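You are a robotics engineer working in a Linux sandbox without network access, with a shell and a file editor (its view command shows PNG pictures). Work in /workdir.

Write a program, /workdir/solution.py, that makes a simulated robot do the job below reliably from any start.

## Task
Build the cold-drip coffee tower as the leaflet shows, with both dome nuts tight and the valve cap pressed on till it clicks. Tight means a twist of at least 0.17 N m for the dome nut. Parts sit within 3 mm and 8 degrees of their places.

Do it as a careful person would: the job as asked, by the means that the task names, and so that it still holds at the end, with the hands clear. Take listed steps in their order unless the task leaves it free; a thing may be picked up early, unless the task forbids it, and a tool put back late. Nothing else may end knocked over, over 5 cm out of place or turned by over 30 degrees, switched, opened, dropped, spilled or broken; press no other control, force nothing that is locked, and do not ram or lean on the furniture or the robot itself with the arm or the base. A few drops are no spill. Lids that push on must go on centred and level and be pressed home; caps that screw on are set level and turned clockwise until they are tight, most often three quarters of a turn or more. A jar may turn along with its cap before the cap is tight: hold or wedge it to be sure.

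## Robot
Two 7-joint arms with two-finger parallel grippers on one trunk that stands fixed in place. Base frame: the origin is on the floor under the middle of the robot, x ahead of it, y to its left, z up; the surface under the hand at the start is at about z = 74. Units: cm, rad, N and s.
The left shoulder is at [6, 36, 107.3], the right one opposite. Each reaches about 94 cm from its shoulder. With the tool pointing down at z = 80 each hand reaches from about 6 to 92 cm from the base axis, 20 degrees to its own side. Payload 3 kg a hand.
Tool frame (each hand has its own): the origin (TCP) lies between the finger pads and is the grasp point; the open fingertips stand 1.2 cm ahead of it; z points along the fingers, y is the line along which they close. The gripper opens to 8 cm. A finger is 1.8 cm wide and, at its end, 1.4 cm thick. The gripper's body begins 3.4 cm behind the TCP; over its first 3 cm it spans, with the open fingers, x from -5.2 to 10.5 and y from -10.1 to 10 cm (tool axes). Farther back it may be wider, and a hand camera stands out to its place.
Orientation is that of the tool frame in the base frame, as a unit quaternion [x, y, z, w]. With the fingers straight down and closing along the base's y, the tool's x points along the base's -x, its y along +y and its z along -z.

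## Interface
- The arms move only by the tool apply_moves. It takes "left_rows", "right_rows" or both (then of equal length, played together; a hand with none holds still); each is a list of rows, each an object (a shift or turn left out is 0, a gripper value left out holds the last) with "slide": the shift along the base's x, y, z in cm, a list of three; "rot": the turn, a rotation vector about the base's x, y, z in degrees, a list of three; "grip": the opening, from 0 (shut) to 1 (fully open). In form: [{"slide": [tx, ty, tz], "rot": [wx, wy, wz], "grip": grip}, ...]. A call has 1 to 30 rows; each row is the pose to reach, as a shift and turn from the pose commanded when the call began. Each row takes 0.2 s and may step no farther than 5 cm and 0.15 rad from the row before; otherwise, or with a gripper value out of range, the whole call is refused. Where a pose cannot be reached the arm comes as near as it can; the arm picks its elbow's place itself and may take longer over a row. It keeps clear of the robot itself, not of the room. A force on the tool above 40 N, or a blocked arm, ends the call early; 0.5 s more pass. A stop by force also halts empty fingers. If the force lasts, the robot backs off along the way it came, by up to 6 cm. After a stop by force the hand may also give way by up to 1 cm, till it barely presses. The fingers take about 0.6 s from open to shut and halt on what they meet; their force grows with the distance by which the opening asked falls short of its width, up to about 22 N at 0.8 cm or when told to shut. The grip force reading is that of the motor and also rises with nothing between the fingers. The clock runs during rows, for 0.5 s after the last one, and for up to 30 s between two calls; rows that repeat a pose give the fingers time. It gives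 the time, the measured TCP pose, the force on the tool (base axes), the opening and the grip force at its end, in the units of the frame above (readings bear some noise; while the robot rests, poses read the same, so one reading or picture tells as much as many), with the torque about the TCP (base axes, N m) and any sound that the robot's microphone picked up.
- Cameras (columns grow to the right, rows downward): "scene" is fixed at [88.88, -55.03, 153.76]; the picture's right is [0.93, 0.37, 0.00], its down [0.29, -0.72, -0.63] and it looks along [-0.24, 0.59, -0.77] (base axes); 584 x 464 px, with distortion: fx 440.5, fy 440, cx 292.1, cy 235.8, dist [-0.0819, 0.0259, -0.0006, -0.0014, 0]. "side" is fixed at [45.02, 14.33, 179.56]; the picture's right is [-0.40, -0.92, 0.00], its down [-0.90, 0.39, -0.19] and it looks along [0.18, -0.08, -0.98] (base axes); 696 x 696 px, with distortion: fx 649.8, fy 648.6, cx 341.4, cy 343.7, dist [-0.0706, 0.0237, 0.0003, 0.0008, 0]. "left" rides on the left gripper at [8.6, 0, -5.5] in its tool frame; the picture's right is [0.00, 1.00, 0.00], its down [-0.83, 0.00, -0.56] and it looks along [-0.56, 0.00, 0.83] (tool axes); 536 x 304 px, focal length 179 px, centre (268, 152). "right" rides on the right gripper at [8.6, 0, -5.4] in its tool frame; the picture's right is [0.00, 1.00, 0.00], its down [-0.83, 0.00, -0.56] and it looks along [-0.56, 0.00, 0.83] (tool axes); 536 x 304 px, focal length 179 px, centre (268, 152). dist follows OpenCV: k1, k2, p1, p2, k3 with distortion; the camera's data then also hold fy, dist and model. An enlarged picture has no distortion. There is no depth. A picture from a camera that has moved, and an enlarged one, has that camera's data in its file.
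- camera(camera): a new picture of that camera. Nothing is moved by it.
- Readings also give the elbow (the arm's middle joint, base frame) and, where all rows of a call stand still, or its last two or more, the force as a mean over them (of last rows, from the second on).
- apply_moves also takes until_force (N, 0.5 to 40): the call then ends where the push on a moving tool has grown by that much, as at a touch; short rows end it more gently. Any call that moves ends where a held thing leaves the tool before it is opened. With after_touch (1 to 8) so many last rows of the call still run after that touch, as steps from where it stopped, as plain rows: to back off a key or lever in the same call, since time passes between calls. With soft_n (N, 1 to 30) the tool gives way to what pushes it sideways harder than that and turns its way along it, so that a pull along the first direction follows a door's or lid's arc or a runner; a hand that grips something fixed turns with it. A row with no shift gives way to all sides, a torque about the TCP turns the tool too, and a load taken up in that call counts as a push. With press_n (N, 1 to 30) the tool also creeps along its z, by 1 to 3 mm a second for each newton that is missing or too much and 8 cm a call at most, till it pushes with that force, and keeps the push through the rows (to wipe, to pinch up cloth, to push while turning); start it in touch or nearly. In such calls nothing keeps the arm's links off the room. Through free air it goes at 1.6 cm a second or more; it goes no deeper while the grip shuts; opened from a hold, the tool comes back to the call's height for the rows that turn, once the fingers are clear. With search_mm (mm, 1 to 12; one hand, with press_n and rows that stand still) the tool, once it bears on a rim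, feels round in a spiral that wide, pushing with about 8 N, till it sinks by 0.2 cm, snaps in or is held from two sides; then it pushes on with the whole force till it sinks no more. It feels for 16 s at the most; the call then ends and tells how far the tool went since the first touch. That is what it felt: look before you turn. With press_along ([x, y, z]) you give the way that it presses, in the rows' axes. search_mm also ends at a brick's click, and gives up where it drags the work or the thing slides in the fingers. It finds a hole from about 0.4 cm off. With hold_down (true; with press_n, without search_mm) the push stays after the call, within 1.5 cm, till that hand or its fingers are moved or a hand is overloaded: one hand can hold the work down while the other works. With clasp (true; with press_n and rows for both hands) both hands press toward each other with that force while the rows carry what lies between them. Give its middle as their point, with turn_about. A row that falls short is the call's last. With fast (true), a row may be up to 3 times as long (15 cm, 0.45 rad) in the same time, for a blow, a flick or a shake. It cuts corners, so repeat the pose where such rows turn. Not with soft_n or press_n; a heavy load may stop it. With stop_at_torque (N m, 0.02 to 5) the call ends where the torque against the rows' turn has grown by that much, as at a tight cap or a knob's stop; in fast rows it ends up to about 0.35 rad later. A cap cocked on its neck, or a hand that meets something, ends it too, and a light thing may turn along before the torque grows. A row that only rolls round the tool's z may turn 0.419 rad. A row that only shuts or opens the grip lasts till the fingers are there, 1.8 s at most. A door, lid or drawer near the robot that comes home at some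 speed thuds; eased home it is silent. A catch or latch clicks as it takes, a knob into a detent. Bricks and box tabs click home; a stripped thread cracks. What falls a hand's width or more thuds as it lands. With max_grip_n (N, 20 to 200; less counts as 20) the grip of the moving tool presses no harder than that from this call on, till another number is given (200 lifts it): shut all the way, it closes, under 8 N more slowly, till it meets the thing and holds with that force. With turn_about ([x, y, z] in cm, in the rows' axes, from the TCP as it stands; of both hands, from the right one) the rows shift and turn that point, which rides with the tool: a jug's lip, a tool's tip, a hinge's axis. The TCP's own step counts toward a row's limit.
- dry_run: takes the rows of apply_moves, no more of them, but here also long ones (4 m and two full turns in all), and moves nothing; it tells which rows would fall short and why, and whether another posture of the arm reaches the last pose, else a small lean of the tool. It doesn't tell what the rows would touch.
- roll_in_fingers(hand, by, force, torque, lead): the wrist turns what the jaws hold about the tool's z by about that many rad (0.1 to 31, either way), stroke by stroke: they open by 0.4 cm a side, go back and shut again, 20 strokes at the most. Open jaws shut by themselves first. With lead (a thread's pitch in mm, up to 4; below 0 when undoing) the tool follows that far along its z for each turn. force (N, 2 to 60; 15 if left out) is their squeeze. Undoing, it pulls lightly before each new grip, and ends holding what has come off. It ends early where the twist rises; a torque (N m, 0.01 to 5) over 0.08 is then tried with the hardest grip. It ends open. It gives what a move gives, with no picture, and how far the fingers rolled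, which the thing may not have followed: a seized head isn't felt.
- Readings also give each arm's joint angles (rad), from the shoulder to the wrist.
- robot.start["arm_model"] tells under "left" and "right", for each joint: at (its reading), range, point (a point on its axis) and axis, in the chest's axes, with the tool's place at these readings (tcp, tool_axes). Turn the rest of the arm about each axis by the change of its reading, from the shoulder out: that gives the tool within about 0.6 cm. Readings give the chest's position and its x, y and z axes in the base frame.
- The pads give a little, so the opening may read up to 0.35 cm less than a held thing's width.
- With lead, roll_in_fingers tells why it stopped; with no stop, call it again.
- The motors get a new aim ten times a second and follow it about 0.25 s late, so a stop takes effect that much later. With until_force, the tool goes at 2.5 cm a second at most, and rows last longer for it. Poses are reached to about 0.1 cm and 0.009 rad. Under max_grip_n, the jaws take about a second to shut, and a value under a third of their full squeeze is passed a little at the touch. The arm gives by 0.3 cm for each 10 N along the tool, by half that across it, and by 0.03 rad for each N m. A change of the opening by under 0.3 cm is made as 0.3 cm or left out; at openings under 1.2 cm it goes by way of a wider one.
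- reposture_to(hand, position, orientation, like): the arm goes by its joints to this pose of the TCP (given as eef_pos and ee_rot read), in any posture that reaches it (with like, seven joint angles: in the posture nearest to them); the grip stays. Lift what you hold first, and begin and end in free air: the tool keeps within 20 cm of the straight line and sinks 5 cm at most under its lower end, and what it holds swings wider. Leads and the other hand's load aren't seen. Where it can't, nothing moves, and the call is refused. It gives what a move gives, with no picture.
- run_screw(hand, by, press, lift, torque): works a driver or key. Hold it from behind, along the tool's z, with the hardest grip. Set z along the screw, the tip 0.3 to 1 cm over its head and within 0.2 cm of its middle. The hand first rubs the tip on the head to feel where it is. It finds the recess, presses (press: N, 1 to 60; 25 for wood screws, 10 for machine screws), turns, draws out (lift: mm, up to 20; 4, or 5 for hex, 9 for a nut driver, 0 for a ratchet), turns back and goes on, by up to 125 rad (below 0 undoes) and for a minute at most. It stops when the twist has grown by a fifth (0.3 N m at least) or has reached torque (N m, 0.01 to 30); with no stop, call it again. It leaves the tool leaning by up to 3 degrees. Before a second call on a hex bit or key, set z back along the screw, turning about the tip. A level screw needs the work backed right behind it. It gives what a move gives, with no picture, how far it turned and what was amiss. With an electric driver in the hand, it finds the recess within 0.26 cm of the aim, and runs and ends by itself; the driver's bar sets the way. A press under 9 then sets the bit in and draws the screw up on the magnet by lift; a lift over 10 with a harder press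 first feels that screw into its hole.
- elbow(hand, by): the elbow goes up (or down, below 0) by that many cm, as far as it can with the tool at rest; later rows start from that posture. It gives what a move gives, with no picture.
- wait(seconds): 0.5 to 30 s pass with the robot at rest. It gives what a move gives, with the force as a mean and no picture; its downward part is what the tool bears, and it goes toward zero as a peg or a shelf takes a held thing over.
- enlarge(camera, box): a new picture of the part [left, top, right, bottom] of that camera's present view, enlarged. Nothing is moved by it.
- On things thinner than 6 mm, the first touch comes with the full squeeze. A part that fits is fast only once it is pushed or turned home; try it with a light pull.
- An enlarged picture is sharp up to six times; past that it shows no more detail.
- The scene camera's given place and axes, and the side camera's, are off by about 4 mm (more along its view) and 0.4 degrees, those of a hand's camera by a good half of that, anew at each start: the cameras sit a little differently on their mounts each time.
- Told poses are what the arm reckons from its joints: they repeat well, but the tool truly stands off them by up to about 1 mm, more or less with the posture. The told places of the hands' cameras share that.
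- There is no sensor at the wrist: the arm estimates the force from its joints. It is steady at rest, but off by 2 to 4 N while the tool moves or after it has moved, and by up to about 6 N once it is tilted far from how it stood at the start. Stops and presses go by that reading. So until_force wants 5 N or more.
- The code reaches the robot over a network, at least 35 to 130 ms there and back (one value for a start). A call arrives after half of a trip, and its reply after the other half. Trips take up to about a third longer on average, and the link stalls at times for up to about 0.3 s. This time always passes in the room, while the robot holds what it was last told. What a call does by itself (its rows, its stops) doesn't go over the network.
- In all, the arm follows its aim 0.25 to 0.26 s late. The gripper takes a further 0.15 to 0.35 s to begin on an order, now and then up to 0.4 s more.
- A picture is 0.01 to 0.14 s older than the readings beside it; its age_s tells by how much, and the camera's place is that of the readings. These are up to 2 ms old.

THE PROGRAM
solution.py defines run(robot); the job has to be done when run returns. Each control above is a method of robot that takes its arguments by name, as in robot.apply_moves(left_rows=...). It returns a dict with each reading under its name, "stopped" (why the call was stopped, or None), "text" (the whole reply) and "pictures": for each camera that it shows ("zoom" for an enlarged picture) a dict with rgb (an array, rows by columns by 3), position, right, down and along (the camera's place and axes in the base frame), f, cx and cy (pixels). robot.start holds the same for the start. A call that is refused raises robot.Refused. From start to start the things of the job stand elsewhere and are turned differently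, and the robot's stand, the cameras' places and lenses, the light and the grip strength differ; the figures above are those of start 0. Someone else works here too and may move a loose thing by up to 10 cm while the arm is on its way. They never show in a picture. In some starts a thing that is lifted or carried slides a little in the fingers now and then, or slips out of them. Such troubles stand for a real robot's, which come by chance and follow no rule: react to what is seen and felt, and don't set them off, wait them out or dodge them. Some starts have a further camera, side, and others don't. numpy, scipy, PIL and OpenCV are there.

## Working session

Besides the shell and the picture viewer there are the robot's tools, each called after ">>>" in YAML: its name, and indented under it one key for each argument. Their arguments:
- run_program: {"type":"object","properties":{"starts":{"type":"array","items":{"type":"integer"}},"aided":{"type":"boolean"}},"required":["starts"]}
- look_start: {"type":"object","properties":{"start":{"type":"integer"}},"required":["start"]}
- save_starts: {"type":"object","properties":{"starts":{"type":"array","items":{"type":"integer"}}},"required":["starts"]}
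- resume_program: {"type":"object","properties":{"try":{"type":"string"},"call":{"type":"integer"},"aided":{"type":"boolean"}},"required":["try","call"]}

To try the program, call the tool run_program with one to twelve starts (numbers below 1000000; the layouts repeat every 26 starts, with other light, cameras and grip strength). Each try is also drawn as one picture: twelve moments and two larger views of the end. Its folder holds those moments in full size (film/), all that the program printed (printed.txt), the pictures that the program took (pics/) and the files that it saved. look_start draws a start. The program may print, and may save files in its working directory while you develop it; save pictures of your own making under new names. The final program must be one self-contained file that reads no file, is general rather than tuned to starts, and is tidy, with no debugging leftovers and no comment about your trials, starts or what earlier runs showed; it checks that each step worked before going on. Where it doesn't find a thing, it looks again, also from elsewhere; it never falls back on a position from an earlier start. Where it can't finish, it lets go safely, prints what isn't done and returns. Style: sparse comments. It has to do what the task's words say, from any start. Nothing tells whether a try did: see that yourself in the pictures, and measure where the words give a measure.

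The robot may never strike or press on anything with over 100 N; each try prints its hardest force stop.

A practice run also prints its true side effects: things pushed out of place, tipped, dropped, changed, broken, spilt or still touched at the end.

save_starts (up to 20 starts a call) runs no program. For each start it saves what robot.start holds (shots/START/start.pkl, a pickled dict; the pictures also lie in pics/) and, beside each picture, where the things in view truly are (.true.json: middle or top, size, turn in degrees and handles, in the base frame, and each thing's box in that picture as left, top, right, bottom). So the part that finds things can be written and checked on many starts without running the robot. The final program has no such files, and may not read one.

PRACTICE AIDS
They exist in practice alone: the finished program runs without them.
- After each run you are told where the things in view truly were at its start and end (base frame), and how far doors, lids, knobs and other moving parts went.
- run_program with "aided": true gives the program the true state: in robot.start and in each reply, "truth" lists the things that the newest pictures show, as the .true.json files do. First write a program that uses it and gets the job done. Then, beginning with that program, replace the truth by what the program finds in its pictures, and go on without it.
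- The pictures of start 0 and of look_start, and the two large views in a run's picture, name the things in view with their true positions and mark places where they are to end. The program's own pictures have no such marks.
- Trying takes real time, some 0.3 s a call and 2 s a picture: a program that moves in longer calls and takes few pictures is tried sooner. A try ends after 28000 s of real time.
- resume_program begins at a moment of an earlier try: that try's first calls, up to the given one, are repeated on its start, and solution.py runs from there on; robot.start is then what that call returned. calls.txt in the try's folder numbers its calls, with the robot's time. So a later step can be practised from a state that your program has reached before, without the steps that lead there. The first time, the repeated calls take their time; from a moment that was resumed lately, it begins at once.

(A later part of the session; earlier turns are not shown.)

```bash
cd /workdir && cat dev/p4_find.py dev/p5_arm.py
```

```text
# ---------------------------------------------------------------- finding things

CELL = 0.4
WORKTOP = (34, 106, -56, 58)
# The ways in which things are first looked for: roll, pitch and height over the table.
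UPRIGHT = ((0, 0, 0),)
VESSEL_RESTS = ((0, 0, 0.4), (0, 55, 0), (0, 90, 0))
USUAL_RESTS = {'glass': VESSEL_RESTS, 'tank': VESSEL_RESTS, 'leaflet': ((0, -60, 0),),
               'shelf': ((0, 0, 0), (0, 0, 1.4), (0, 8, 0), (20, 0, 0))}


class Stack:
    """What several views show on level planes over a part of the table: materials and edges."""
    MARGIN = 80

    def __init__(self, views, known, box):
        self.views, self.covers, self.cache = views, [view.cover(known) for view in views], {}
        self.corner = np.array([box[0], box[2]], float)
        self.shape = int((box[1] - box[0]) / CELL), int((box[3] - box[2]) / CELL)

    def level(self, view, image, z, outside=0):
        plane = view.T[:3, :3].T @ np.array([CELL * Y, CELL * X, np.r_[self.corner, z] - view.eye]).T
        to_pixels = np.vstack([view.f * plane[:2] + np.outer(view.centre, plane[2]), plane[2]])
        return cv2.warpPerspective(image, to_pixels, self.shape[::-1], borderValue=outside,
                                   flags=cv2.WARP_INVERSE_MAP | cv2.INTER_LINEAR)

    def layer(self, tone, z):
        if (tone, z) not in self.cache:
            total, count = 0, np.zeros(self.shape, np.float32)
            for view, cover in zip(self.views, self.covers):
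                seen = cv2.erode(np.uint8(self.level(view, cover, z, 999) < z - 0.1), None)
                if tone == 'edge':
                    down, across = np.gradient(self.level(view, view.smooth(2.0), z), axis=(0, 1))
                    value = np.sum(np.square(down + 1j * across), 2)
                    value /= np.abs(value) + 0.07 ** 2
                else:
                    value = self.level(view, view.tone(tone), z)
                total, count = total + value * seen, count + seen
            self.cache[tone, z] = np.pad(total / np.maximum(count, 1.2), self.MARGIN)
        return self.cache[tone, z]

    def match(self, T, marks):
        """For every shift over the table, how well all that marks a thing shows."""
        total = 0
        for tone, share, points, weights in marks:
            if tone == 'edge':
                weights = np.square(weights @ T[:2, :3].T @ (1, -1j)) / len(weights)
            score = 0
            for (x, y, z), weight in zip(carry(T, points).tolist(), weights.tolist()):
                i, j = self.MARGIN + round(x / CELL), self.MARGIN + round(y / CELL)
                score += weight * self.layer(tone, round(2 * z) / 2)[i:i + self.shape[0], j:j + self.shape[1]]
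            total += share * np.sqrt(np.maximum(score.real, 0))
        return np.square(total / sum(mark[1] for mark in marks))


def marks_of(kind):
    """A thing's upper edges, and points just inside and outside it that should and should not have its colour."""
    marks = []
    for s in SHAPES[kind]:
        if s.tone and s.edges:
            share = np.sqrt((s.a + s.b) * max(s.z1 - s.z0, 2.0)).item()
            xy, normal = (part[::2 if s.r == s.a else 1] for part in s.rim(2.0))
            zs = np.arange(s.z1 - min(0.25, (s.z1 - s.z0) / 2), s.z0, -2.5)
            inset = 0.05 if s.tone in RINGS else min(0.45, 0.6 * s.a)
            points = np.array([[*p, z] for offset in (-inset, 0.8) for p in xy + offset * normal for z in zs])
            marks.append((s.tone, share, points, np.repeat([2, -2], len(points) // 2) / len(points)))
            if s.a > 2 and not s.clear:
                xy, normal = np.hstack([rim.rim(2.0) for rim in (s,) + s.holes])
                marks.append(('edge', 2 * share, np.insert(xy, 2, s.z1, 1), np.insert(normal, 2, 0, 1)))
    return marks


def resting(kind, rest, yaw):
    """The thing at rest on the table, with its middle over the origin."""
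    roll, pitch, lift = rest
    body = Body(kind, pose(R=spin(Z, yaw) @ spin(Y, pitch) @ spin(X, roll)))
    lowest = min(body.hull(s)[:, 2].min() for s in body.solids if s.tone)
    return body.at(shifted(body.T, np.r_[-body.centre[:2], TABLE + lift - lowest]))


def candidates(kind, stack, rests, count):
    marks, found = marks_of(kind), []
    for rest in rests:
        if kind in ROUND:
            yaws = np.arange(0, 360, 15) if rest[1] % 180 else [0]
        else:
            yaws = np.arange(0, 360 if any(rest[:2]) or kind == 'full rack' else 180, 6)
        bodies = [resting(kind, rest, yaw) for yaw in (np.arange(-24, 25, 3) if kind == 'leaflet' else yaws)]
        scores = np.array([stack.match(body.T, marks) for body in bodies])
        best = scores.max(0)
        for i, j in np.argwhere((best == cv2.dilate(best, np.ones((9, 9)))) & (best > 0.06)):
            body = bodies[scores[:, i, j].argmax()]
            found.append((best[i, j], body.at(shifted(body.T, np.r_[stack.corner + CELL * np.array([i, j]), 0]))))
    found.sort(key=lambda pair: -pair[0])
    return [body for score, body in found[:count] if score > 0.4 * found[0][0]]


def freedom(body, rough=1.0):
    """The motions that a thing on the table may need, to come from a guess to its true pose."""
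    along, across = body.T[:3, 2], body.T[:3, 1]
    if body.kind == 'shelf':
        turns, rise = [5 * Z, 6 * body.T[:3, 0], 3 * across], 0.6
    elif angle(along, Z) > 20 and body.kind != 'leaflet':
        turns, rise = [8 * Z, 4 * unit(np.cross(along, Z) + 1e-6 * X)], 0.3
    else:
        turns, rise = [] if body.kind in ROUND else [(1.5 if 'post' in body.kind else 4) * Z], 0.4 if body.kind in ('glass', 'tank') else 0.0
    return motions_at(body.centre, rough * np.array(turns), rough * np.array([0.5 * X, 0.5 * Y, rise * Z]))


def merit(body, views, others):
    """How well the pictures bear the body out, by its edges and its colours: about 1 where it truly is."""
    edges, colours, ring = [], [], [0.0]
    for view in views:
        scale = view.scale(body.centre)
        points, uv, normal, tones, outline = view.edges(body, others, 0.3)
        slopes = view.slopes(uv, normal, 8, 1.4 if scale > 25 else 0.9)
        edges += list(nearest_edges(slopes, np.zeros(len(uv)), np.full(len(uv), max(0.07 * scale, 1.0)))[1])
        for tone in set(tones) - {''}:
            if tone in RINGS:
                ring.append(np.mean(sample(view.tone(tone), (uv - 0.2 * scale * normal)[tones == tone])))
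            else:
                inside, outside = (sample(view.tone(tone), uv + way * scale * normal) for way in (-0.3, 0.3))
                colours += list((inside - outside)[outline & (tones == tone)])
    if not colours:
        return 0.0
    seen = min(1.0, len(edges) / len(body.edges(views[0].eye, 0.3)[0]))
    ringed = min(1.0, 0.3 + 3 * max(ring)) if any(s.tone in RINGS for s in body.solids) else 1.0
    return seen * ringed * (np.mean(edges) + 0.7 * np.mean(colours))


def refit(body, views, others, rough=1.0):
    """Fits a thing on the table to the nearest views that show it, and gives its merit."""
    near = sorted((view for view in views if view.shows(view.project(body.centre), -20 * body.radius)),
                  key=lambda view: np.linalg.norm(view.eye - body.centre))[:4]
    for reach in (0.5, 0.3):
        fit(body, near, others, freedom(body, rough), reach)
    return merit(body, [view for view in near if not view.slack.any()], others)


def search(kind, views, known, box=WORKTOP, rests=None, count=7):
    """The likeliest poses of a thing that is none of the known ones, best first, each with its merit."""
    found = []
    for body in candidates(kind, Stack(views, known, box), rests or USUAL_RESTS.get(kind, UPRIGHT), count):
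        others = [o for o in known if np.linalg.norm(o.centre - body.centre) < o.radius + body.radius + 12]
        worth = refit(body, views, others)
        if all(o.distance(body.centre) > 0.3 for o in others):
            found.append((worth, body))
    return sorted(found, key=lambda pair: -pair[0])


def clutter_map(views, known):
    """For each cell of the table, the distance to the nearest thing on it that is not known."""
    stack, inner = Stack(views, [], WORKTOP), slice(Stack.MARGIN, -Stack.MARGIN)
    cells = np.insert(stack.corner + CELL * np.moveaxis(np.indices(stack.shape), 0, -1), 2, TABLE + 0.5, -1)
    marked = (stack.layer('table', TABLE + 0.5) < 0.15) | (np.abs(stack.layer('edge', TABLE + 1.5)) > 0.55)
    marked = marked[inner, inner].copy()
    for body in known:
        if body.kind != 'shelf':
            marked &= body.distance(cells) > 1.5 + 0.25 * body.height
    marked = cv2.morphologyEx(np.uint8(marked), cv2.MORPH_OPEN, np.ones((2, 2)))
    return CELL * cv2.distanceTransform(1 - marked, cv2.DIST_L2, 3)


# ---------------------------------------------------------------- the arms

EASY_POSTURE = np.array([0.1, 0.4, 0.05, 1.9, 0.0, 0.85, -0.7])


class Arm:
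    """Joint model of one arm, for many postures at once."""

    def __init__(self, start, hand):
        model = start['arm_model'][hand]
        chest = pose(start['chest position'], np.array(start['chest axes']).T)
        self.at, (self.low, self.high) = np.array(model['at']), np.array(model['range']).T
        self.points, self.axes = carry(chest, model['point']), unit(np.array(model['axis']) @ chest[:3, :3].T)
        self.tool = chest @ pose(model['tcp'], np.array(model['tool_axes']).T)
        self.cross = np.array([np.cross(np.eye(3), axis) for axis in self.axes])
        side = 1 if hand == 'left' else -1
        self.home = pose((63, 45 * side, 105), spin(Z, -82 * side) @ spin(Y, -35) @ DOWN)
        self.home_joints = self.follow(self.home[None], EASY_POSTURE[None], 30)[0]

    def chain(self, q):
        """Tool poses, and the points and axes of the joints."""
        R, p, points, axes = np.tile(np.eye(3), (len(q), 1, 1)), np.zeros((len(q), 3)), [], []
        for point, axis, K, turn in zip(self.points, self.axes, self.cross, (q - self.at).T[..., None, None]):
            points.append(R @ point + p)
            axes.append(R @ axis)
            R = R @ (np.eye(3) + np.sin(turn) * K + (1 - np.cos(turn)) * (K @ K))
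            p = points[-1] - R @ point
        return pose(p, R) @ self.tool, np.stack(points, 1), np.stack(axes, 1)

    def follow(self, T, q, rounds):
        """Joints that bring the tool to the poses T, going on from q as the arm itself would."""
        for _ in range(rounds):
            tool, points, axes = self.chain(q)
            shift, turn = difference(tool, T)
            error = np.c_[shift / 30, turn]
            error *= np.minimum(1, 0.4 / (np.linalg.norm(error, axis=1, keepdims=True) + 1e-9))
            J = np.concatenate([np.cross(axes, tool[:, None, :3, 3] - points) / 30, axes], 2)
            dq = J @ np.linalg.solve(np.swapaxes(J, 1, 2) @ J + 0.002 * np.eye(6), error[..., None])
            q = np.clip(q + dq[..., 0], self.low, self.high)
        return q

    def ease(self, T, q):
        """How far the joints stay from their limits and from a stretched arm; below 0 where T is not reached."""
        shift, turn = difference(self.chain(q)[0], T)
        room = np.minimum(np.minimum(q - self.low, self.high - q).min(1) - 0.08, q[:, 3] - 0.68)
        return np.where(np.linalg.norm(np.c_[shift, 30 * turn], axis=1) < 0.3, room, -1.0)

    def balls(self, q):
        """Centres and radii of balls that cover the arm from above the elbow down to the flange."""
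        tool, points, axes = self.chain(q)
        shoulder, elbow, wrist = points[:, 1], points[:, 3], points[:, 4]
        flange = tool[:, :3, 3] - 20.7 * tool[:, :3, 2]
        centres = [(shoulder + elbow) / 2] + [elbow + k * (wrist - elbow) for k in np.linspace(0, 1, 7)]
        centres += [wrist + k * axes[:, 5] for k in (-4.5, 4.5)] + [(wrist + flange) / 2]
        centres += [flange + k * tool[:, :3, 2] for k in (-4, 0, 4)]
        return np.stack(centres, 1), np.array([8.5] * 3 + [8.0] * 3 + [7.5, 6.5, 6.5, 6.5, 6.0, 5.8, 5.5, 5.3])

    def all_balls(self, q, opening):
        (centres, radii), hand = self.balls(q[None]), hand_balls(opening)
        return np.vstack([np.c_[centres[0], radii], np.c_[carry(self.chain(q[None])[0][0], hand[:, :3]), hand[:, 3]]])

    def posture(self, T):
        """The joints that the arm comes to have at these poses."""
        easy = self.chain(EASY_POSTURE[None])[0][0]
        q, (shift, turn) = np.tile(EASY_POSTURE, (len(T), 1)), difference(easy, T)
        for share in np.linspace(0, 1, 8)[1:]:
            R = Rotation.from_rotvec(share * turn).as_matrix() @ easy[:3, :3]
            q = self.follow(pose(easy[:3, 3] + share * shift, R), q, 1 if share < 1 else 6)
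        return q

    def rate(self, T, scene, opening, rise, least=0.2, sight=True):
        """The cost of working at each pose, with room to come in along the fingers and to rise; and the joints."""
        balls, cost, joints = hand_balls(opening), np.full(len(T), np.inf), np.zeros((len(T), 7))
        near = np.linalg.norm(backed(T, 20.7)[:, :3, 3] - self.points[1], axis=1) < 81
        keep = np.flatnonzero(near & (Scene([]).clearance(carry(T, balls[:, :3]), balls[:, 3]) > least))
        gap, ease = np.full((2, len(T)), 9.0)
        for k, at in enumerate((T, backed(T, BACK_OFF / 2), backed(T, BACK_OFF), shifted(T, rise * Z))):
            if len(keep):
                gap[keep] = np.minimum(gap[keep], scene.clearance(carry(at[keep], balls[:, :3]), balls[:, 3]))
                keep = keep[gap[keep] > least]
            if len(keep) and k != 1:
                q = self.follow(at[keep], joints[keep], 4) if k else self.posture(at[keep])
                joints[keep] = joints[keep] if k else q
                ease[keep] = np.minimum(ease[keep], self.ease(at[keep], q))
                gap[keep] = np.minimum(gap[keep], scene.clearance(*self.balls(q)))
                keep = keep[(gap[keep] > least) & (ease[keep] > 0)]
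        lean, slope = angle(T[keep, :3, 2], -Z), 90 - angle(T[keep, :3, :3] @ CAMERA_AXIS, -Z)
        cost[keep] = ((lean / 25) ** 1.5 + 0.4 / gap[keep] + 4 * np.maximum(0.35 - ease[keep], 0)
                      + sight * (np.maximum(35 - slope, 0) / 12 + np.maximum(slope - 72, 0) / 15)
                      + 3 * scene.cluttered(carry(T[keep], balls[:, :3]), balls[:, 3]))
        return cost, joints

    def sweep(self, q, path, scene, balls):
        """For each pose of a path that begins at q: the ease of the joints and the gap to the scene."""
        joints = np.array(list(accumulate(path, lambda q, T: self.follow(T[None], q, 2), initial=q[None]))[1:])[:, 0]
        gap = np.minimum(scene.clearance(carry(path, balls[:, :3]), balls[:, 3]), scene.clearance(*self.balls(joints)))
        return self.ease(path, joints), gap

    def raised(self, T, z, nearer):
        """The pose brought up to a height and toward the shoulder, at least as far as the reach demands."""
        T = lifted(T, z)
        wrist = backed(T, 20.7)[:3, 3] - self.points[1]
        span = np.sqrt(max(67 ** 2 - wrist[2] ** 2, 0)) + 8.8 * max(-T[2, 2], 0)
        return shifted(T, -max(np.hypot(*wrist[:2]) - span, nearer) * unit(wrist * (1, 1, 0)))

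    def detours(self, q, start, goal):
        """Batches of ways to the goal: straight or over the top, then with sidesteps at both ends."""
        aim, low, dice = self.posture(goal[None])[0], min(start[2, 3], goal[2, 3]), np.random.default_rng(0)
        tops = list(product((low + 5, low + 11, low + 18, 112, 120, 128), (0, 10, 20)))

        def over(first, last, z, nearer):
            first, last = self.raised(first, z, nearer), self.raised(last, z, nearer)
            if abs(aim[6] - q[6]) < 2.2:
                return [first, last]
            return [first, pose((first + last)[:3, 3] / 2, self.chain((q + aim)[None] / 2)[0][0, :3, :3]), last]

        ways = [over(start, goal, 0, 0)[1:-1]]
        for z, nearer in tops:
            top = over(start, goal, z, nearer)
            ways += [top, top[1:], top[:-1]]
            if nearer:
                ways.append([self.raised(start, z, 0)] + top + [self.raised(goal, z, 0)])
        yield ways
        for _ in range(4):
            ways = []
            for top in 4 * tops:
                first, last = (shifted(T, dice.normal(2 * Z, (5, 5, 2)) * dice.integers(3)) for T in (start, goal))
                ways.append([first] + over(first, last, *top) + [last])
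            yield ways

    def route(self, q, start, goal, scene, balls):
        """Poses that lead to the goal clear of the scene."""
        ends = scene.clearance(carry(np.array([start, goal]), balls[:, :3]), balls[:, 3])
        ends = np.minimum(ends, scene.clearance(*self.balls(np.vstack([q, self.posture(goal[None])]))))
        best, widest = None, min(0.3, ends.min() - 0.1)
        for ways in self.detours(q, start, goal):
            paths = [densely(start, way + [goal], 2.0, 0.1) for way in ways]
            for k in np.argsort([len(path) + 3 * len(way) for path, way in zip(paths, ways)]):
                away = [np.linalg.norm(paths[k][:, :3, 3] - T[:3, 3], axis=1) for T in (start, goal)]
                slack = 2.5 - np.minimum(2.5, np.min(ends[:, None] + 0.2 * np.array(away), 0))
                if np.min(scene.clearance(carry(paths[k], balls[:, :3]), balls[:, 3]) + slack) > widest:
                    ease, gap = self.sweep(q, paths[k], scene, balls)
                    if ease.min() > -0.07 and gap.min() > min(0.2, ends.min() - 0.1) and np.min(gap + slack) > widest:
                        best, widest = ways[k] + [goal], np.min(gap + slack)
                if widest > 2.2:
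                    break
            if widest > 1.5:
                break
        if best is None:
            raise Trouble('no clear way')
        return best


def other(hand):
    return HANDS[1 - HANDS.index(hand)]


def hand_balls(opening):
    """Balls that cover the gripper with its camera, in the tool frame: x, y, z, radius."""
    w, balls = opening / 2, []
    for side in (1, -1):
        balls += [(x, side * (w + 0.72), z, 0.72) for x in (-0.2, 0.2) for z in (0.5, -0.4)]
        balls += [(x, side * (w + y), 1.2, 0.0) for x in (-0.85, 0.85) for y in (0.05, 1.3)]
        balls += [(0, side * (w + 1.1), -1.5, 0.95), (0, side * (w + 1.45), -2.6, 1.1)]
    balls += [(x, y, -4.5, 1.0) for x in (-1.4, 0, 1.4) for y in np.linspace(-9, 9, 13) if x or abs(y) < 3.1]
    balls += [(0, y, z, 2.9) for y in np.linspace(-7.6, 7.6, 5) for z in (-6.5, -9.5, -12.0)]
    balls += [(-3.8, y, z, 1.8) for y in (-0.5, 0.5) for z in (-5.5, -7.0)]
    balls += [(8.9, y, -6.6, 2.6) for y in (-0.9, 0.9)] + [(7.5, 0, -9.5, 2.6), (4.5, 0, -12, 2.8)]
    return np.array(balls)


def hand_body(T, opening, whole):
    """The fingers, or the whole hand, as far as they hide things from a camera."""
    solids = [block(a, b, z0, z1, '', y=side * (opening / 2 + y)) for side in (1, -1)
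              for a, b, z0, z1, y in ((0.95, 0.78, 28.9, 31.3, 0.72), (1.1, 1.3, 26.6, 28.9, 1.35))]
    if whole:
        solids += [block(2.7, 10.2, 16, 26.6, ''), block(8, 2.2, 20, 25.6, '', x=2.7), disc(4.8, 0, 16, '')]
    return Body('hand', backed(T, 30), tuple(solids))


class Scene:
    """What a hand has to keep clear of."""

    def __init__(self, bodies, balls=np.zeros((0, 4)), clutter=None):
        self.bodies, self.balls, self.clutter = bodies, balls, clutter

    def room(self, points):
        """How far points are, over the table, from the low things that are no part of the kit."""
        if self.clutter is None:
            return np.full(points.shape[:-1], 9.0)
        return sample(self.clutter, (points[..., 1::-1] - (WORKTOP[2], WORKTOP[0])) / CELL)

    def cluttered(self, centres, radii):
        gaps = np.hypot(self.room(centres), np.maximum(centres[..., 2] - TABLE - 2.2, 0)) - radii
        return np.maximum(0.5 - gaps.min(-1), 0)

    def clearance(self, centres, radii):
        """The least gap for each of several sets of balls, counted up to 3 cm."""
        gaps = np.minimum(centres[..., 2] - radii - TABLE + 0.15, 3.0)
        radii = np.broadcast_to(radii, gaps.shape)
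        for body in self.bodies:
            near = np.sum(np.square(centres - body.centre), -1) < np.square(body.radius + radii + 3)
            if near.any():
                gaps[near] = np.minimum(gaps[near], body.distance(centres[near]) - radii[near])
        for ball in np.array_split(self.balls, len(self.balls) // 6) if len(self.balls) else ():
            middle = ball[:, :3].mean(0)
            reach = np.max(np.linalg.norm(ball[:, :3] - middle, axis=1) + ball[:, 3]) + 4
            near = np.sum(np.square(centres - middle), -1) < np.square(reach + radii)
            apart = cdist(centres[near], ball[:, :3]) - ball[:, 3] - 0.8
            gaps[near] = np.minimum(gaps[near], apart.min(1) - radii[near])
        return gaps.min(-1)
```

```bash
cd /workdir && cat dev/p6_plan.py dev/p7_rig.py dev/p8_world.py
```

```text
# ---------------------------------------------------------------- planning

BACK_OFF, LIFT = 6.0, 4.5
FEW_PITCHES = (0, 10, -10, 20, -20)
ALL_PITCHES = FEW_PITCHES + tuple(sign * pitch for pitch in range(30, 121, 15) for sign in (1, -1))


def backed(T, by):
    return T @ pose(-by * Z)


def densely(start, poses, step, turn=0.13, eased=False):
    """Poses in small steps along straight legs."""
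    path = []
    for T in poses:
        shift, rotation = difference(start, T)
        count = int((1.5 if eased else 1) * max(np.linalg.norm(shift) / step, np.linalg.norm(rotation) / turn)) + 1
        share = np.arange(1, count + 1) / count
        path += list(between(start, T, share ** 2 * (3 - 2 * share) if eased else share))
        start = T


@cache
def holds_of(kind, pitches):
    """Tool poses in a part's frame, by way of holding it and by turn round it, and the cost of each way."""
    grip, body, ways, costs = GRIPS[kind], Body(kind, np.eye(4)), [], []
    palm = np.array([ball for ball in hand_balls(grip.width) if ball[2] < -4])
    for (rank, height), offset, pitch in product(enumerate(grip.heights), grip.offsets, pitches):
        for back in (0, 0.45, 0.8) if abs(pitch) >= 30 and body.height > 5 else (0,):
            T = backed(pose((offset, 0, height), spin(Y, pitch) @ DOWN), back)
            if np.min(body.distance(carry(T, palm[:, :3])) - palm[:, 3]) > 0.3:
                ways.append(T)
                costs.append(0.4 * rank + back + abs(offset) / 3)
    turns = np.arange(0, 360, 15 if kind in ROUND else 180 if kind == 'shelf' else 90)
    return pose(R=spin(Z, turns)) @ np.array(ways)[:, None], np.array(costs)


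class Site:
    """A part where it lies or is to go, with what each hold on it costs there."""

    def __init__(self, arms, part, scene, rise=LIFT):
        self.arms, self.part, self.scene, self.rise, self.cache = arms, part, scene, rise, {}

    def rate(self, hand, pitches, scene):
        holds, grip = holds_of(self.part.kind, pitches)[0], GRIPS[self.part.kind]
        cost, q = self.arms[hand].rate((self.part.T @ holds).reshape(-1, 4, 4), scene, grip.width + grip.gap, self.rise)
        return cost.reshape(holds.shape[:2]), q[:, 6].reshape(holds.shape[:2])

    def ratings(self, hand, pitches):
        """The costs, and the wrist's roll, by way of holding and by turn."""
        if (hand, pitches) not in self.cache:
            idle = self.arms[other(hand)]
            scene = Scene(self.scene.bodies, idle.all_balls(idle.home_joints, 8.0), self.scene.clutter)
            self.cache[hand, pitches] = self.rate(hand, pitches, scene)
        return self.cache[hand, pitches]


class NutSite(Site):
    """A nut's seat, where one hand turns in strokes while the other steadies the post from the side."""

    def __init__(self, arms, part, scene, rise, post):
        super().__init__(arms, part, scene, rise)
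        self.post, self.steady = post, {}

    def rate(self, hand, pitches, scene):
        helper = self.arms[other(hand)]
        holds = np.array([pose(height * Z, spin(Z, turn) @ spin(Y, pitch) @ DOWN) for height, turn, pitch
                          in product((3.5, 5), range(0, 360, 90), (90, -90, 75, -75, 60, -60))])
        costs, q = helper.rate(self.post.T @ holds, self.scene, 3.2, 0.5, sight=False)
        shape = holds_of('nut', pitches)[0].shape[:2]
        best = np.full(shape, np.inf), np.zeros(shape)
        for k in np.argsort(costs)[:min(10, np.isfinite(costs).sum())]:
            cost, roll = super().rate(hand, pitches, Scene(scene.bodies, helper.all_balls(q[k], 3.2)))
            linked = np.isfinite(cost) & np.isfinite(np.roll(cost, 1, 1)) & (np.abs(roll - np.roll(roll, 1, 1)) < 1)
            stroke = sum(np.cumprod([np.roll(linked, way * n + min(way, 0), 1) for n in range(shape[1])], 0).sum(0)
                         for way in (1, -1))
            cost = np.where(stroke >= 3, cost + 14 / np.maximum(stroke, 1) + (costs[k] - 5) / 3, np.inf)
            if cost.min() < best[0].min():
                best, self.steady[hand, pitches] = (cost, roll), holds[k]
        return best


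@dataclass
class Transfer:
    """A way to carry a part: the tool's pose on the part, and the part's pose at the end."""
    cost: float
    hand: str
    pitches: tuple
    hold: np.ndarray
    end: np.ndarray


def transfers(source, goal, good=6.0):
    """The ways to bring a part from one site to another, best first."""
    found = []
    for pitches in (FEW_PITCHES, ALL_PITCHES):
        holds, own = holds_of(source.part.kind, pitches)
        for hand in HANDS:
            pick, roll = source.ratings(hand, pitches)
            if not np.isfinite(pick).any():
                continue
            place, last_roll = goal.ratings(hand, pitches)
            roll = np.abs(roll[:, :, None] - last_roll[:, None])
            cost = own[:, None, None] + pick[:, :, None] + place[:, None] + roll / 6 + (roll > 2.7)
            for way in np.argsort(cost.min((1, 2)))[:4]:
                i, j = np.unravel_index(cost[way].argmin(), cost[way].shape)
                end = goal.part.T @ holds[way, j] @ inverse(holds[way, i])
                found.append(Transfer(cost[way, i, j], hand, pitches, holds[way, i], end))
        found = sorted((t for t in found if np.isfinite(t.cost)), key=lambda t: t.cost)
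        if found and found[0].cost < good:
            break
    return found


def price(ways):
    return ways[0].cost if ways else np.inf


def vantages(arm, point, distance, scene, count):
    """Tool poses from which the camera looks at a point from different sides."""
    R = np.array([spin(Z, yaw) @ spin(Y, pitch) @ DOWN for pitch in (0, 15, -15, -30) for yaw in range(0, 360, 15)])
    T = pose(point - R @ (CAMERA_AT + distance * CAMERA_AXIS), R)
    cost, q = arm.rate(T, scene, 8.0, 0.0, least=2.0)
    rolls = q[cost < 4, 6]
    if not len(rolls):
        return []
    return [T[np.argmin(cost + 3 * np.abs(q[:, 6] - roll))] for roll in np.linspace(*np.quantile(rolls, (0.1, 0.9)), count)]


# ---------------------------------------------------------------- the robot

class Rig:
    """The robot's readings, moves and pictures."""

    def __init__(self, robot):
        self.robot, self.now, self.sounds = robot, dict(robot.start), ''
        self.arms = {hand: Arm(robot.start, hand) for hand in HANDS}
        self.mounts = {hand: np.eye(4) for hand in HANDS}
        self.lenses = {hand: View(self.call('camera', camera=hand)['pictures'][hand]) for hand in HANDS}
        self.cameras = {hand: inverse(self.tool(hand)) @ self.lenses[hand].told for hand in HANDS}

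    def call(self, name, **arguments):
        try:
            reply = getattr(self.robot, name)(**arguments)
        except self.robot.Refused as refusal:
            raise Trouble(f'{name} was refused: {refusal}')
        self.now.update(reply)
        self.sounds += str(reply.get('heard', ''))
        return reply

    def tool(self, hand):
        return pose(self.now[hand + '_eef_pos'], Rotation.from_quat(self.now[hand + '_ee_rot']).as_matrix())

    def joints(self, hand):
        return np.array(self.now[hand + '_joint angles'])

    def width(self, hand):
        return self.now[hand + '_gripper_width']

    def play(self, paths, opening=None, **options):
        """Leads each hand along its poses. Tells whether a touch or twist that was asked for ended it."""
        grip = {} if opening is None else {'grip': min(opening / 8, 1.0)}
        for first in range(0, max(map(len, paths.values())), 30):
            rows = {hand + '_rows': [
                {'slide': shift.tolist(), 'rot': np.degrees(turn).tolist(), **grip}
                for shift, turn in zip(*difference(self.tool(hand), path[first:first + 30]))]
                for hand, path in paths.items()}
            stopped = self.call('apply_moves', **rows, **options)['stopped']
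            if stopped and options and 'asked' in stopped:
                return True
            if stopped:
                raise Lost(stopped)
        return False

    def move(self, hand, T, opening=None, step=4.5):
        self.play({hand: densely(self.tool(hand), [T], step, eased=True)}, opening)
        if np.linalg.norm(difference(self.tool(hand), T)[0]) > 1.5:
            raise Trouble(f'the {hand} hand fell short')

    def move_both(self, goals):
        count = max(len(densely(self.tool(hand), [T], 4.5, eased=True)) for hand, T in goals.items())
        share = np.arange(1, count + 1) / count
        self.play({hand: between(self.tool(hand), T, share ** 2 * (3 - 2 * share)) for hand, T in goals.items()})

    def settle(self, hand, T):
        for _ in range(3):
            shift, turn = difference(self.tool(hand), T)
            if np.linalg.norm(shift) > 0.05 or np.linalg.norm(turn) > 0.005:
                self.move(hand, T, step=1.5)

    def feel(self, hand, T, force, step=0.3):
        """Goes slowly toward the pose. Tells whether something was met on the way."""
        return self.play({hand: densely(self.tool(hand), [T], step)}, until_force=force)

    def jaws(self, hand, opening):
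        self.call('apply_moves', **{hand + '_rows': [{'grip': min(opening / 8, 1.0)}]})
        return self.width(hand)

    def reposture(self, hand):
        arm = self.arms[hand]
        self.call('reposture_to', hand=hand, position=arm.home[:3, 3].tolist(), like=arm.home_joints.tolist(),
                  orientation=Rotation.from_matrix(arm.home[:3, :3]).as_quat().tolist())

    def enlarge(self, hand, box):
        return self.call('enlarge', camera=hand, box=[float(edge) for edge in box])['pictures']['zoom']

    def view(self, hand, picture):
        return View(picture, self.mounts[hand], [hand_body(self.tool(h), self.width(h), h != hand) for h in HANDS])

    def lens(self, hand):
        self.lenses[hand].T = self.tool(hand) @ self.cameras[hand]
        return self.lenses[hand]

    def sees(self, hand, points):
        return self.lens(hand).shows(self.lens(hand).project(points)).mean() > 0.6

    def look(self, hand, points):
        """An enlarged view that takes in the points, as far as the camera does."""
        lens = self.lens(hand)
        uv, margin = lens.project(points), 1.2 * min(lens.scale(points.mean(0)), 20)
        box = np.r_[np.clip(uv.min(0) - margin, 0, lens.size - 40), np.clip(uv.max(0) + margin, 40, lens.size)]
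        return self.view(hand, self.enlarge(hand, box))

    def watch(self, hand, points):
        """Views of the points from the working hand and, less sure of its own place, from the other one."""
        views = [self.look(hand, points)]
        if self.sees(other(hand), points):
            views.append(self.look(other(hand), points))
            views[1].slack = motions_at(views[1].eye, shifts=[0.15 * X, 0.15 * Y, 0.03 * Z])
        return views

    def panorama(self, hand):
        wide = self.call('camera', camera=hand)['pictures'][hand]
        tiles = [self.enlarge(hand, (u, v, u + 178, v + 101)) for u in (90, 268) for v in (0, 101)]
        return self.view(hand, mosaic(wide, tiles))


# ---------------------------------------------------------------- keeping track of things

SURVEY = (((46, 40), (46, -8)), ((46, 8), (46, -42)), ((66, 4), (66, -40)), ((66, 40), (66, -4)))
KIT = ('base', 'full rack', 'leaflet', 'shelf', 'shelf', 'holder', 'tank', 'glass', 'flask', 'lid', 'funnel',
       'sieve', 'filter', 'cap', 'nut', 'nut')


class World:
    """What is known of the table, and the moves that keep clear of it."""

    def __init__(self, robot):
        self.rig = Rig(robot)
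        self.tower, self.loose, self.fixtures, self.missing = [], [], [], list(KIT)
        self.clutter, self.calibrated, self.held, self.origin = None, False, {}, None

    def bodies(self, *but):
        return [body for body in self.tower + self.loose + self.fixtures if body not in but]

    def near(self, point, *but):
        return [body for body in self.bodies(*but) if np.linalg.norm(body.centre - point) < body.radius + 16]

    def scene(self, hand, *but):
        idle = other(hand)
        balls = self.rig.arms[idle].all_balls(self.rig.joints(idle), self.rig.width(idle))
        return Scene(self.bodies(*but), balls, self.clutter)

    def travel(self, hand, goal, opening=None):
        rig, balls = self.rig, hand_balls(max(opening or 0, self.rig.width(hand)))
        if hand in self.held:
            part, hold = self.held[hand]
            balls = np.vstack([balls, np.insert(part.at(inverse(hold)).skin(), 3, 0, 1)])
        for T in rig.arms[hand].route(rig.joints(hand), rig.tool(hand), goal, self.scene(hand), balls):
            rig.move(hand, T, opening)

    def parked(self, hand):
        return np.linalg.norm(difference(self.rig.tool(hand), self.rig.arms[hand].home)[0]) < 0.5

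    def park(self, hand):
        rig, arm = self.rig, self.rig.arms[hand]
        if not self.parked(hand) or rig.width(hand) < 7.5:
            self.travel(hand, arm.home, 8.0)
        if np.abs(rig.joints(hand) - arm.home_joints).max() > 0.15:
            rig.reposture(hand)

    def photograph(self, shift):
        """Views of the whole table, by hand."""
        rig, views = self.rig, {hand: [] for hand in HANDS}
        z = max([112] + [body.T[2, 3] + body.height + 6 for body in self.tower])
        rig.move_both({hand: lifted(rig.tool(hand), z) for hand in HANDS})
        for spots in SURVEY:
            rig.move_both({hand: pose(np.r_[spot + shift, z], DOWN) for hand, spot in zip(HANDS, spots)})
            for hand in HANDS:
                views[hand].append(rig.panorama(hand))
        rig.move_both({hand: lifted(rig.arms[hand].home, z) for hand in HANDS})
        for hand in HANDS:
            self.park(hand)
        return views

    def calibrate(self, hand, base, wide):
        rig, close = self.rig, []
        near, far = (vantages(rig.arms[hand], base.centre, distance, self.scene(hand), 3) for distance in (27, 41))
        for T in near + far[::-1]:
            self.travel(hand, T)
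            close.append(rig.look(hand, base.skin()))
        self.park(hand)
        close.append(rig.look(hand, base.skin()))
        mount, quality = calibrate(base.at(base.T), close + wide, self.near(base.centre, base))
        if len(close) < 4 or quality < 0.45:
            raise Trouble(f'the {hand} camera could not be calibrated')
        rig.mounts[hand] = mount
        for view in wide:
            view.T = view.told @ mount

    def find(self, views):
        for kind in list(self.missing):
            found = search(kind, views, self.bodies())
            if found and found[0][0] > 0.5:
                body = found[0][1]
                self.missing.remove(kind)
                if kind == 'full rack':
                    self.fixtures.append(Body('rack', body.T))
                    self.loose += [Body(name, body.T @ pose((x, 0, z))) for name, x, z in RACKED]
                else:
                    (self.tower if kind == 'base' else self.loose if kind in GRIPS else self.fixtures).append(body)

    def recheck(self, views):
        """Fits the loose things anew, and counts those as missing that are no longer there."""
        for body in self.loose + [body for body in self.fixtures if body.kind == 'holder']:
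            if refit(body, views, self.near(body.centre, body)) < 0.5:
                (self.loose if body in self.loose else self.fixtures).remove(body)
                self.missing.append(body.kind)

    def survey(self, shift=np.zeros(2)):
        by_hand = self.photograph(shift)
        views = by_hand['left'] + by_hand['right']
        if not self.calibrated:
            self.tower, self.loose, self.fixtures, self.missing = [], [], [], list(KIT)
            self.find(views)
            if not self.tower:
                raise Trouble('the base is not to be seen')
            for hand in HANDS:
                self.calibrate(hand, self.tower[0], by_hand[hand])
            self.tower, self.loose, self.fixtures, self.missing = [], [], [], list(KIT)
            self.calibrated = True
        self.recheck(views)
        self.find(views)
        self.clutter = clutter_map(views, self.bodies())

    def track_base(self, hand):
        """Follows the base with all that stands on it, if the camera has it in view."""
        base = self.tower[0]
        if self.rig.sees(hand, base.skin()):
            seen, view = base.at(base.T), self.rig.look(hand, base.skin())
            motions = motions_at(base.centre, [0.7 * Z], [0.2 * X, 0.2 * Y])
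            if fit(seen, [view], self.near(base.centre, base) + self.in_hands(), motions, 0.5) > 0.3:
                self.move_tower(seen.T)

    def move_tower(self, T):
        move = T @ inverse(self.tower[0].T)
        for body in self.tower:
            body.T = move @ body.T

    def in_hands(self):
        return [part.at(self.rig.tool(hand) @ inverse(hold)) for hand, (part, hold) in self.held.items()]

    def track(self, members, views):
        """Fits members of the tower, which may lean and turn a little in their seats."""
        for body in members:
            turns = [] if body.kind == 'base' else [0.8 * X, 0.8 * Y]
            turns += [] if body.kind in ROUND else [(1.5 if body.kind == 'upper post' else 0.7) * Z]
            seen = body.at(body.T)
            motions = motions_at(body.T[:3, 3], turns, [0.1 * X, 0.1 * Y])
            if fit(seen, views, self.near(body.centre, body) + self.in_hands(), motions, 0.3) > 0.25:
                body.T = seen.T

    def track_held(self, hand, views):
        """Fits the part in the fingers, where it may have slid or swung."""
        (part, hold), tool = self.held[hand], self.rig.tool(hand)
        across, closing, along = tool[:3, :3].T
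        down = closing * closing[2] - Z
        large = part.radius > 2
        motions = motions_at(tool[:3, 3], [(2 if large else 0.7) * closing, 0.6 * across, 0.6 * along],
                             [0.3 * down, 0.06 * across, 0.06 * along, 0.04 * closing])
        tries = []
        for slide, swing in product((0, 0.6, 1.2), (0, 8, -8) if large else (0,)):
            seen = part.at(shifted(turned(tool @ inverse(hold), spin(closing, swing), tool[:3, 3]), slide * down))
            share = fit(seen, views, self.near(seen.centre), motions, 0.35)
            tries.append((share - 0.06 * bool(slide) - 0.06 * bool(swing), seen.T))
        share, part.T = max(tries, key=lambda pair: pair[0])
        if share < 0.2:
            raise Trouble(f'the {part.kind} is not seen in the fingers')
        self.held[hand] = part, inverse(part.T) @ tool
```

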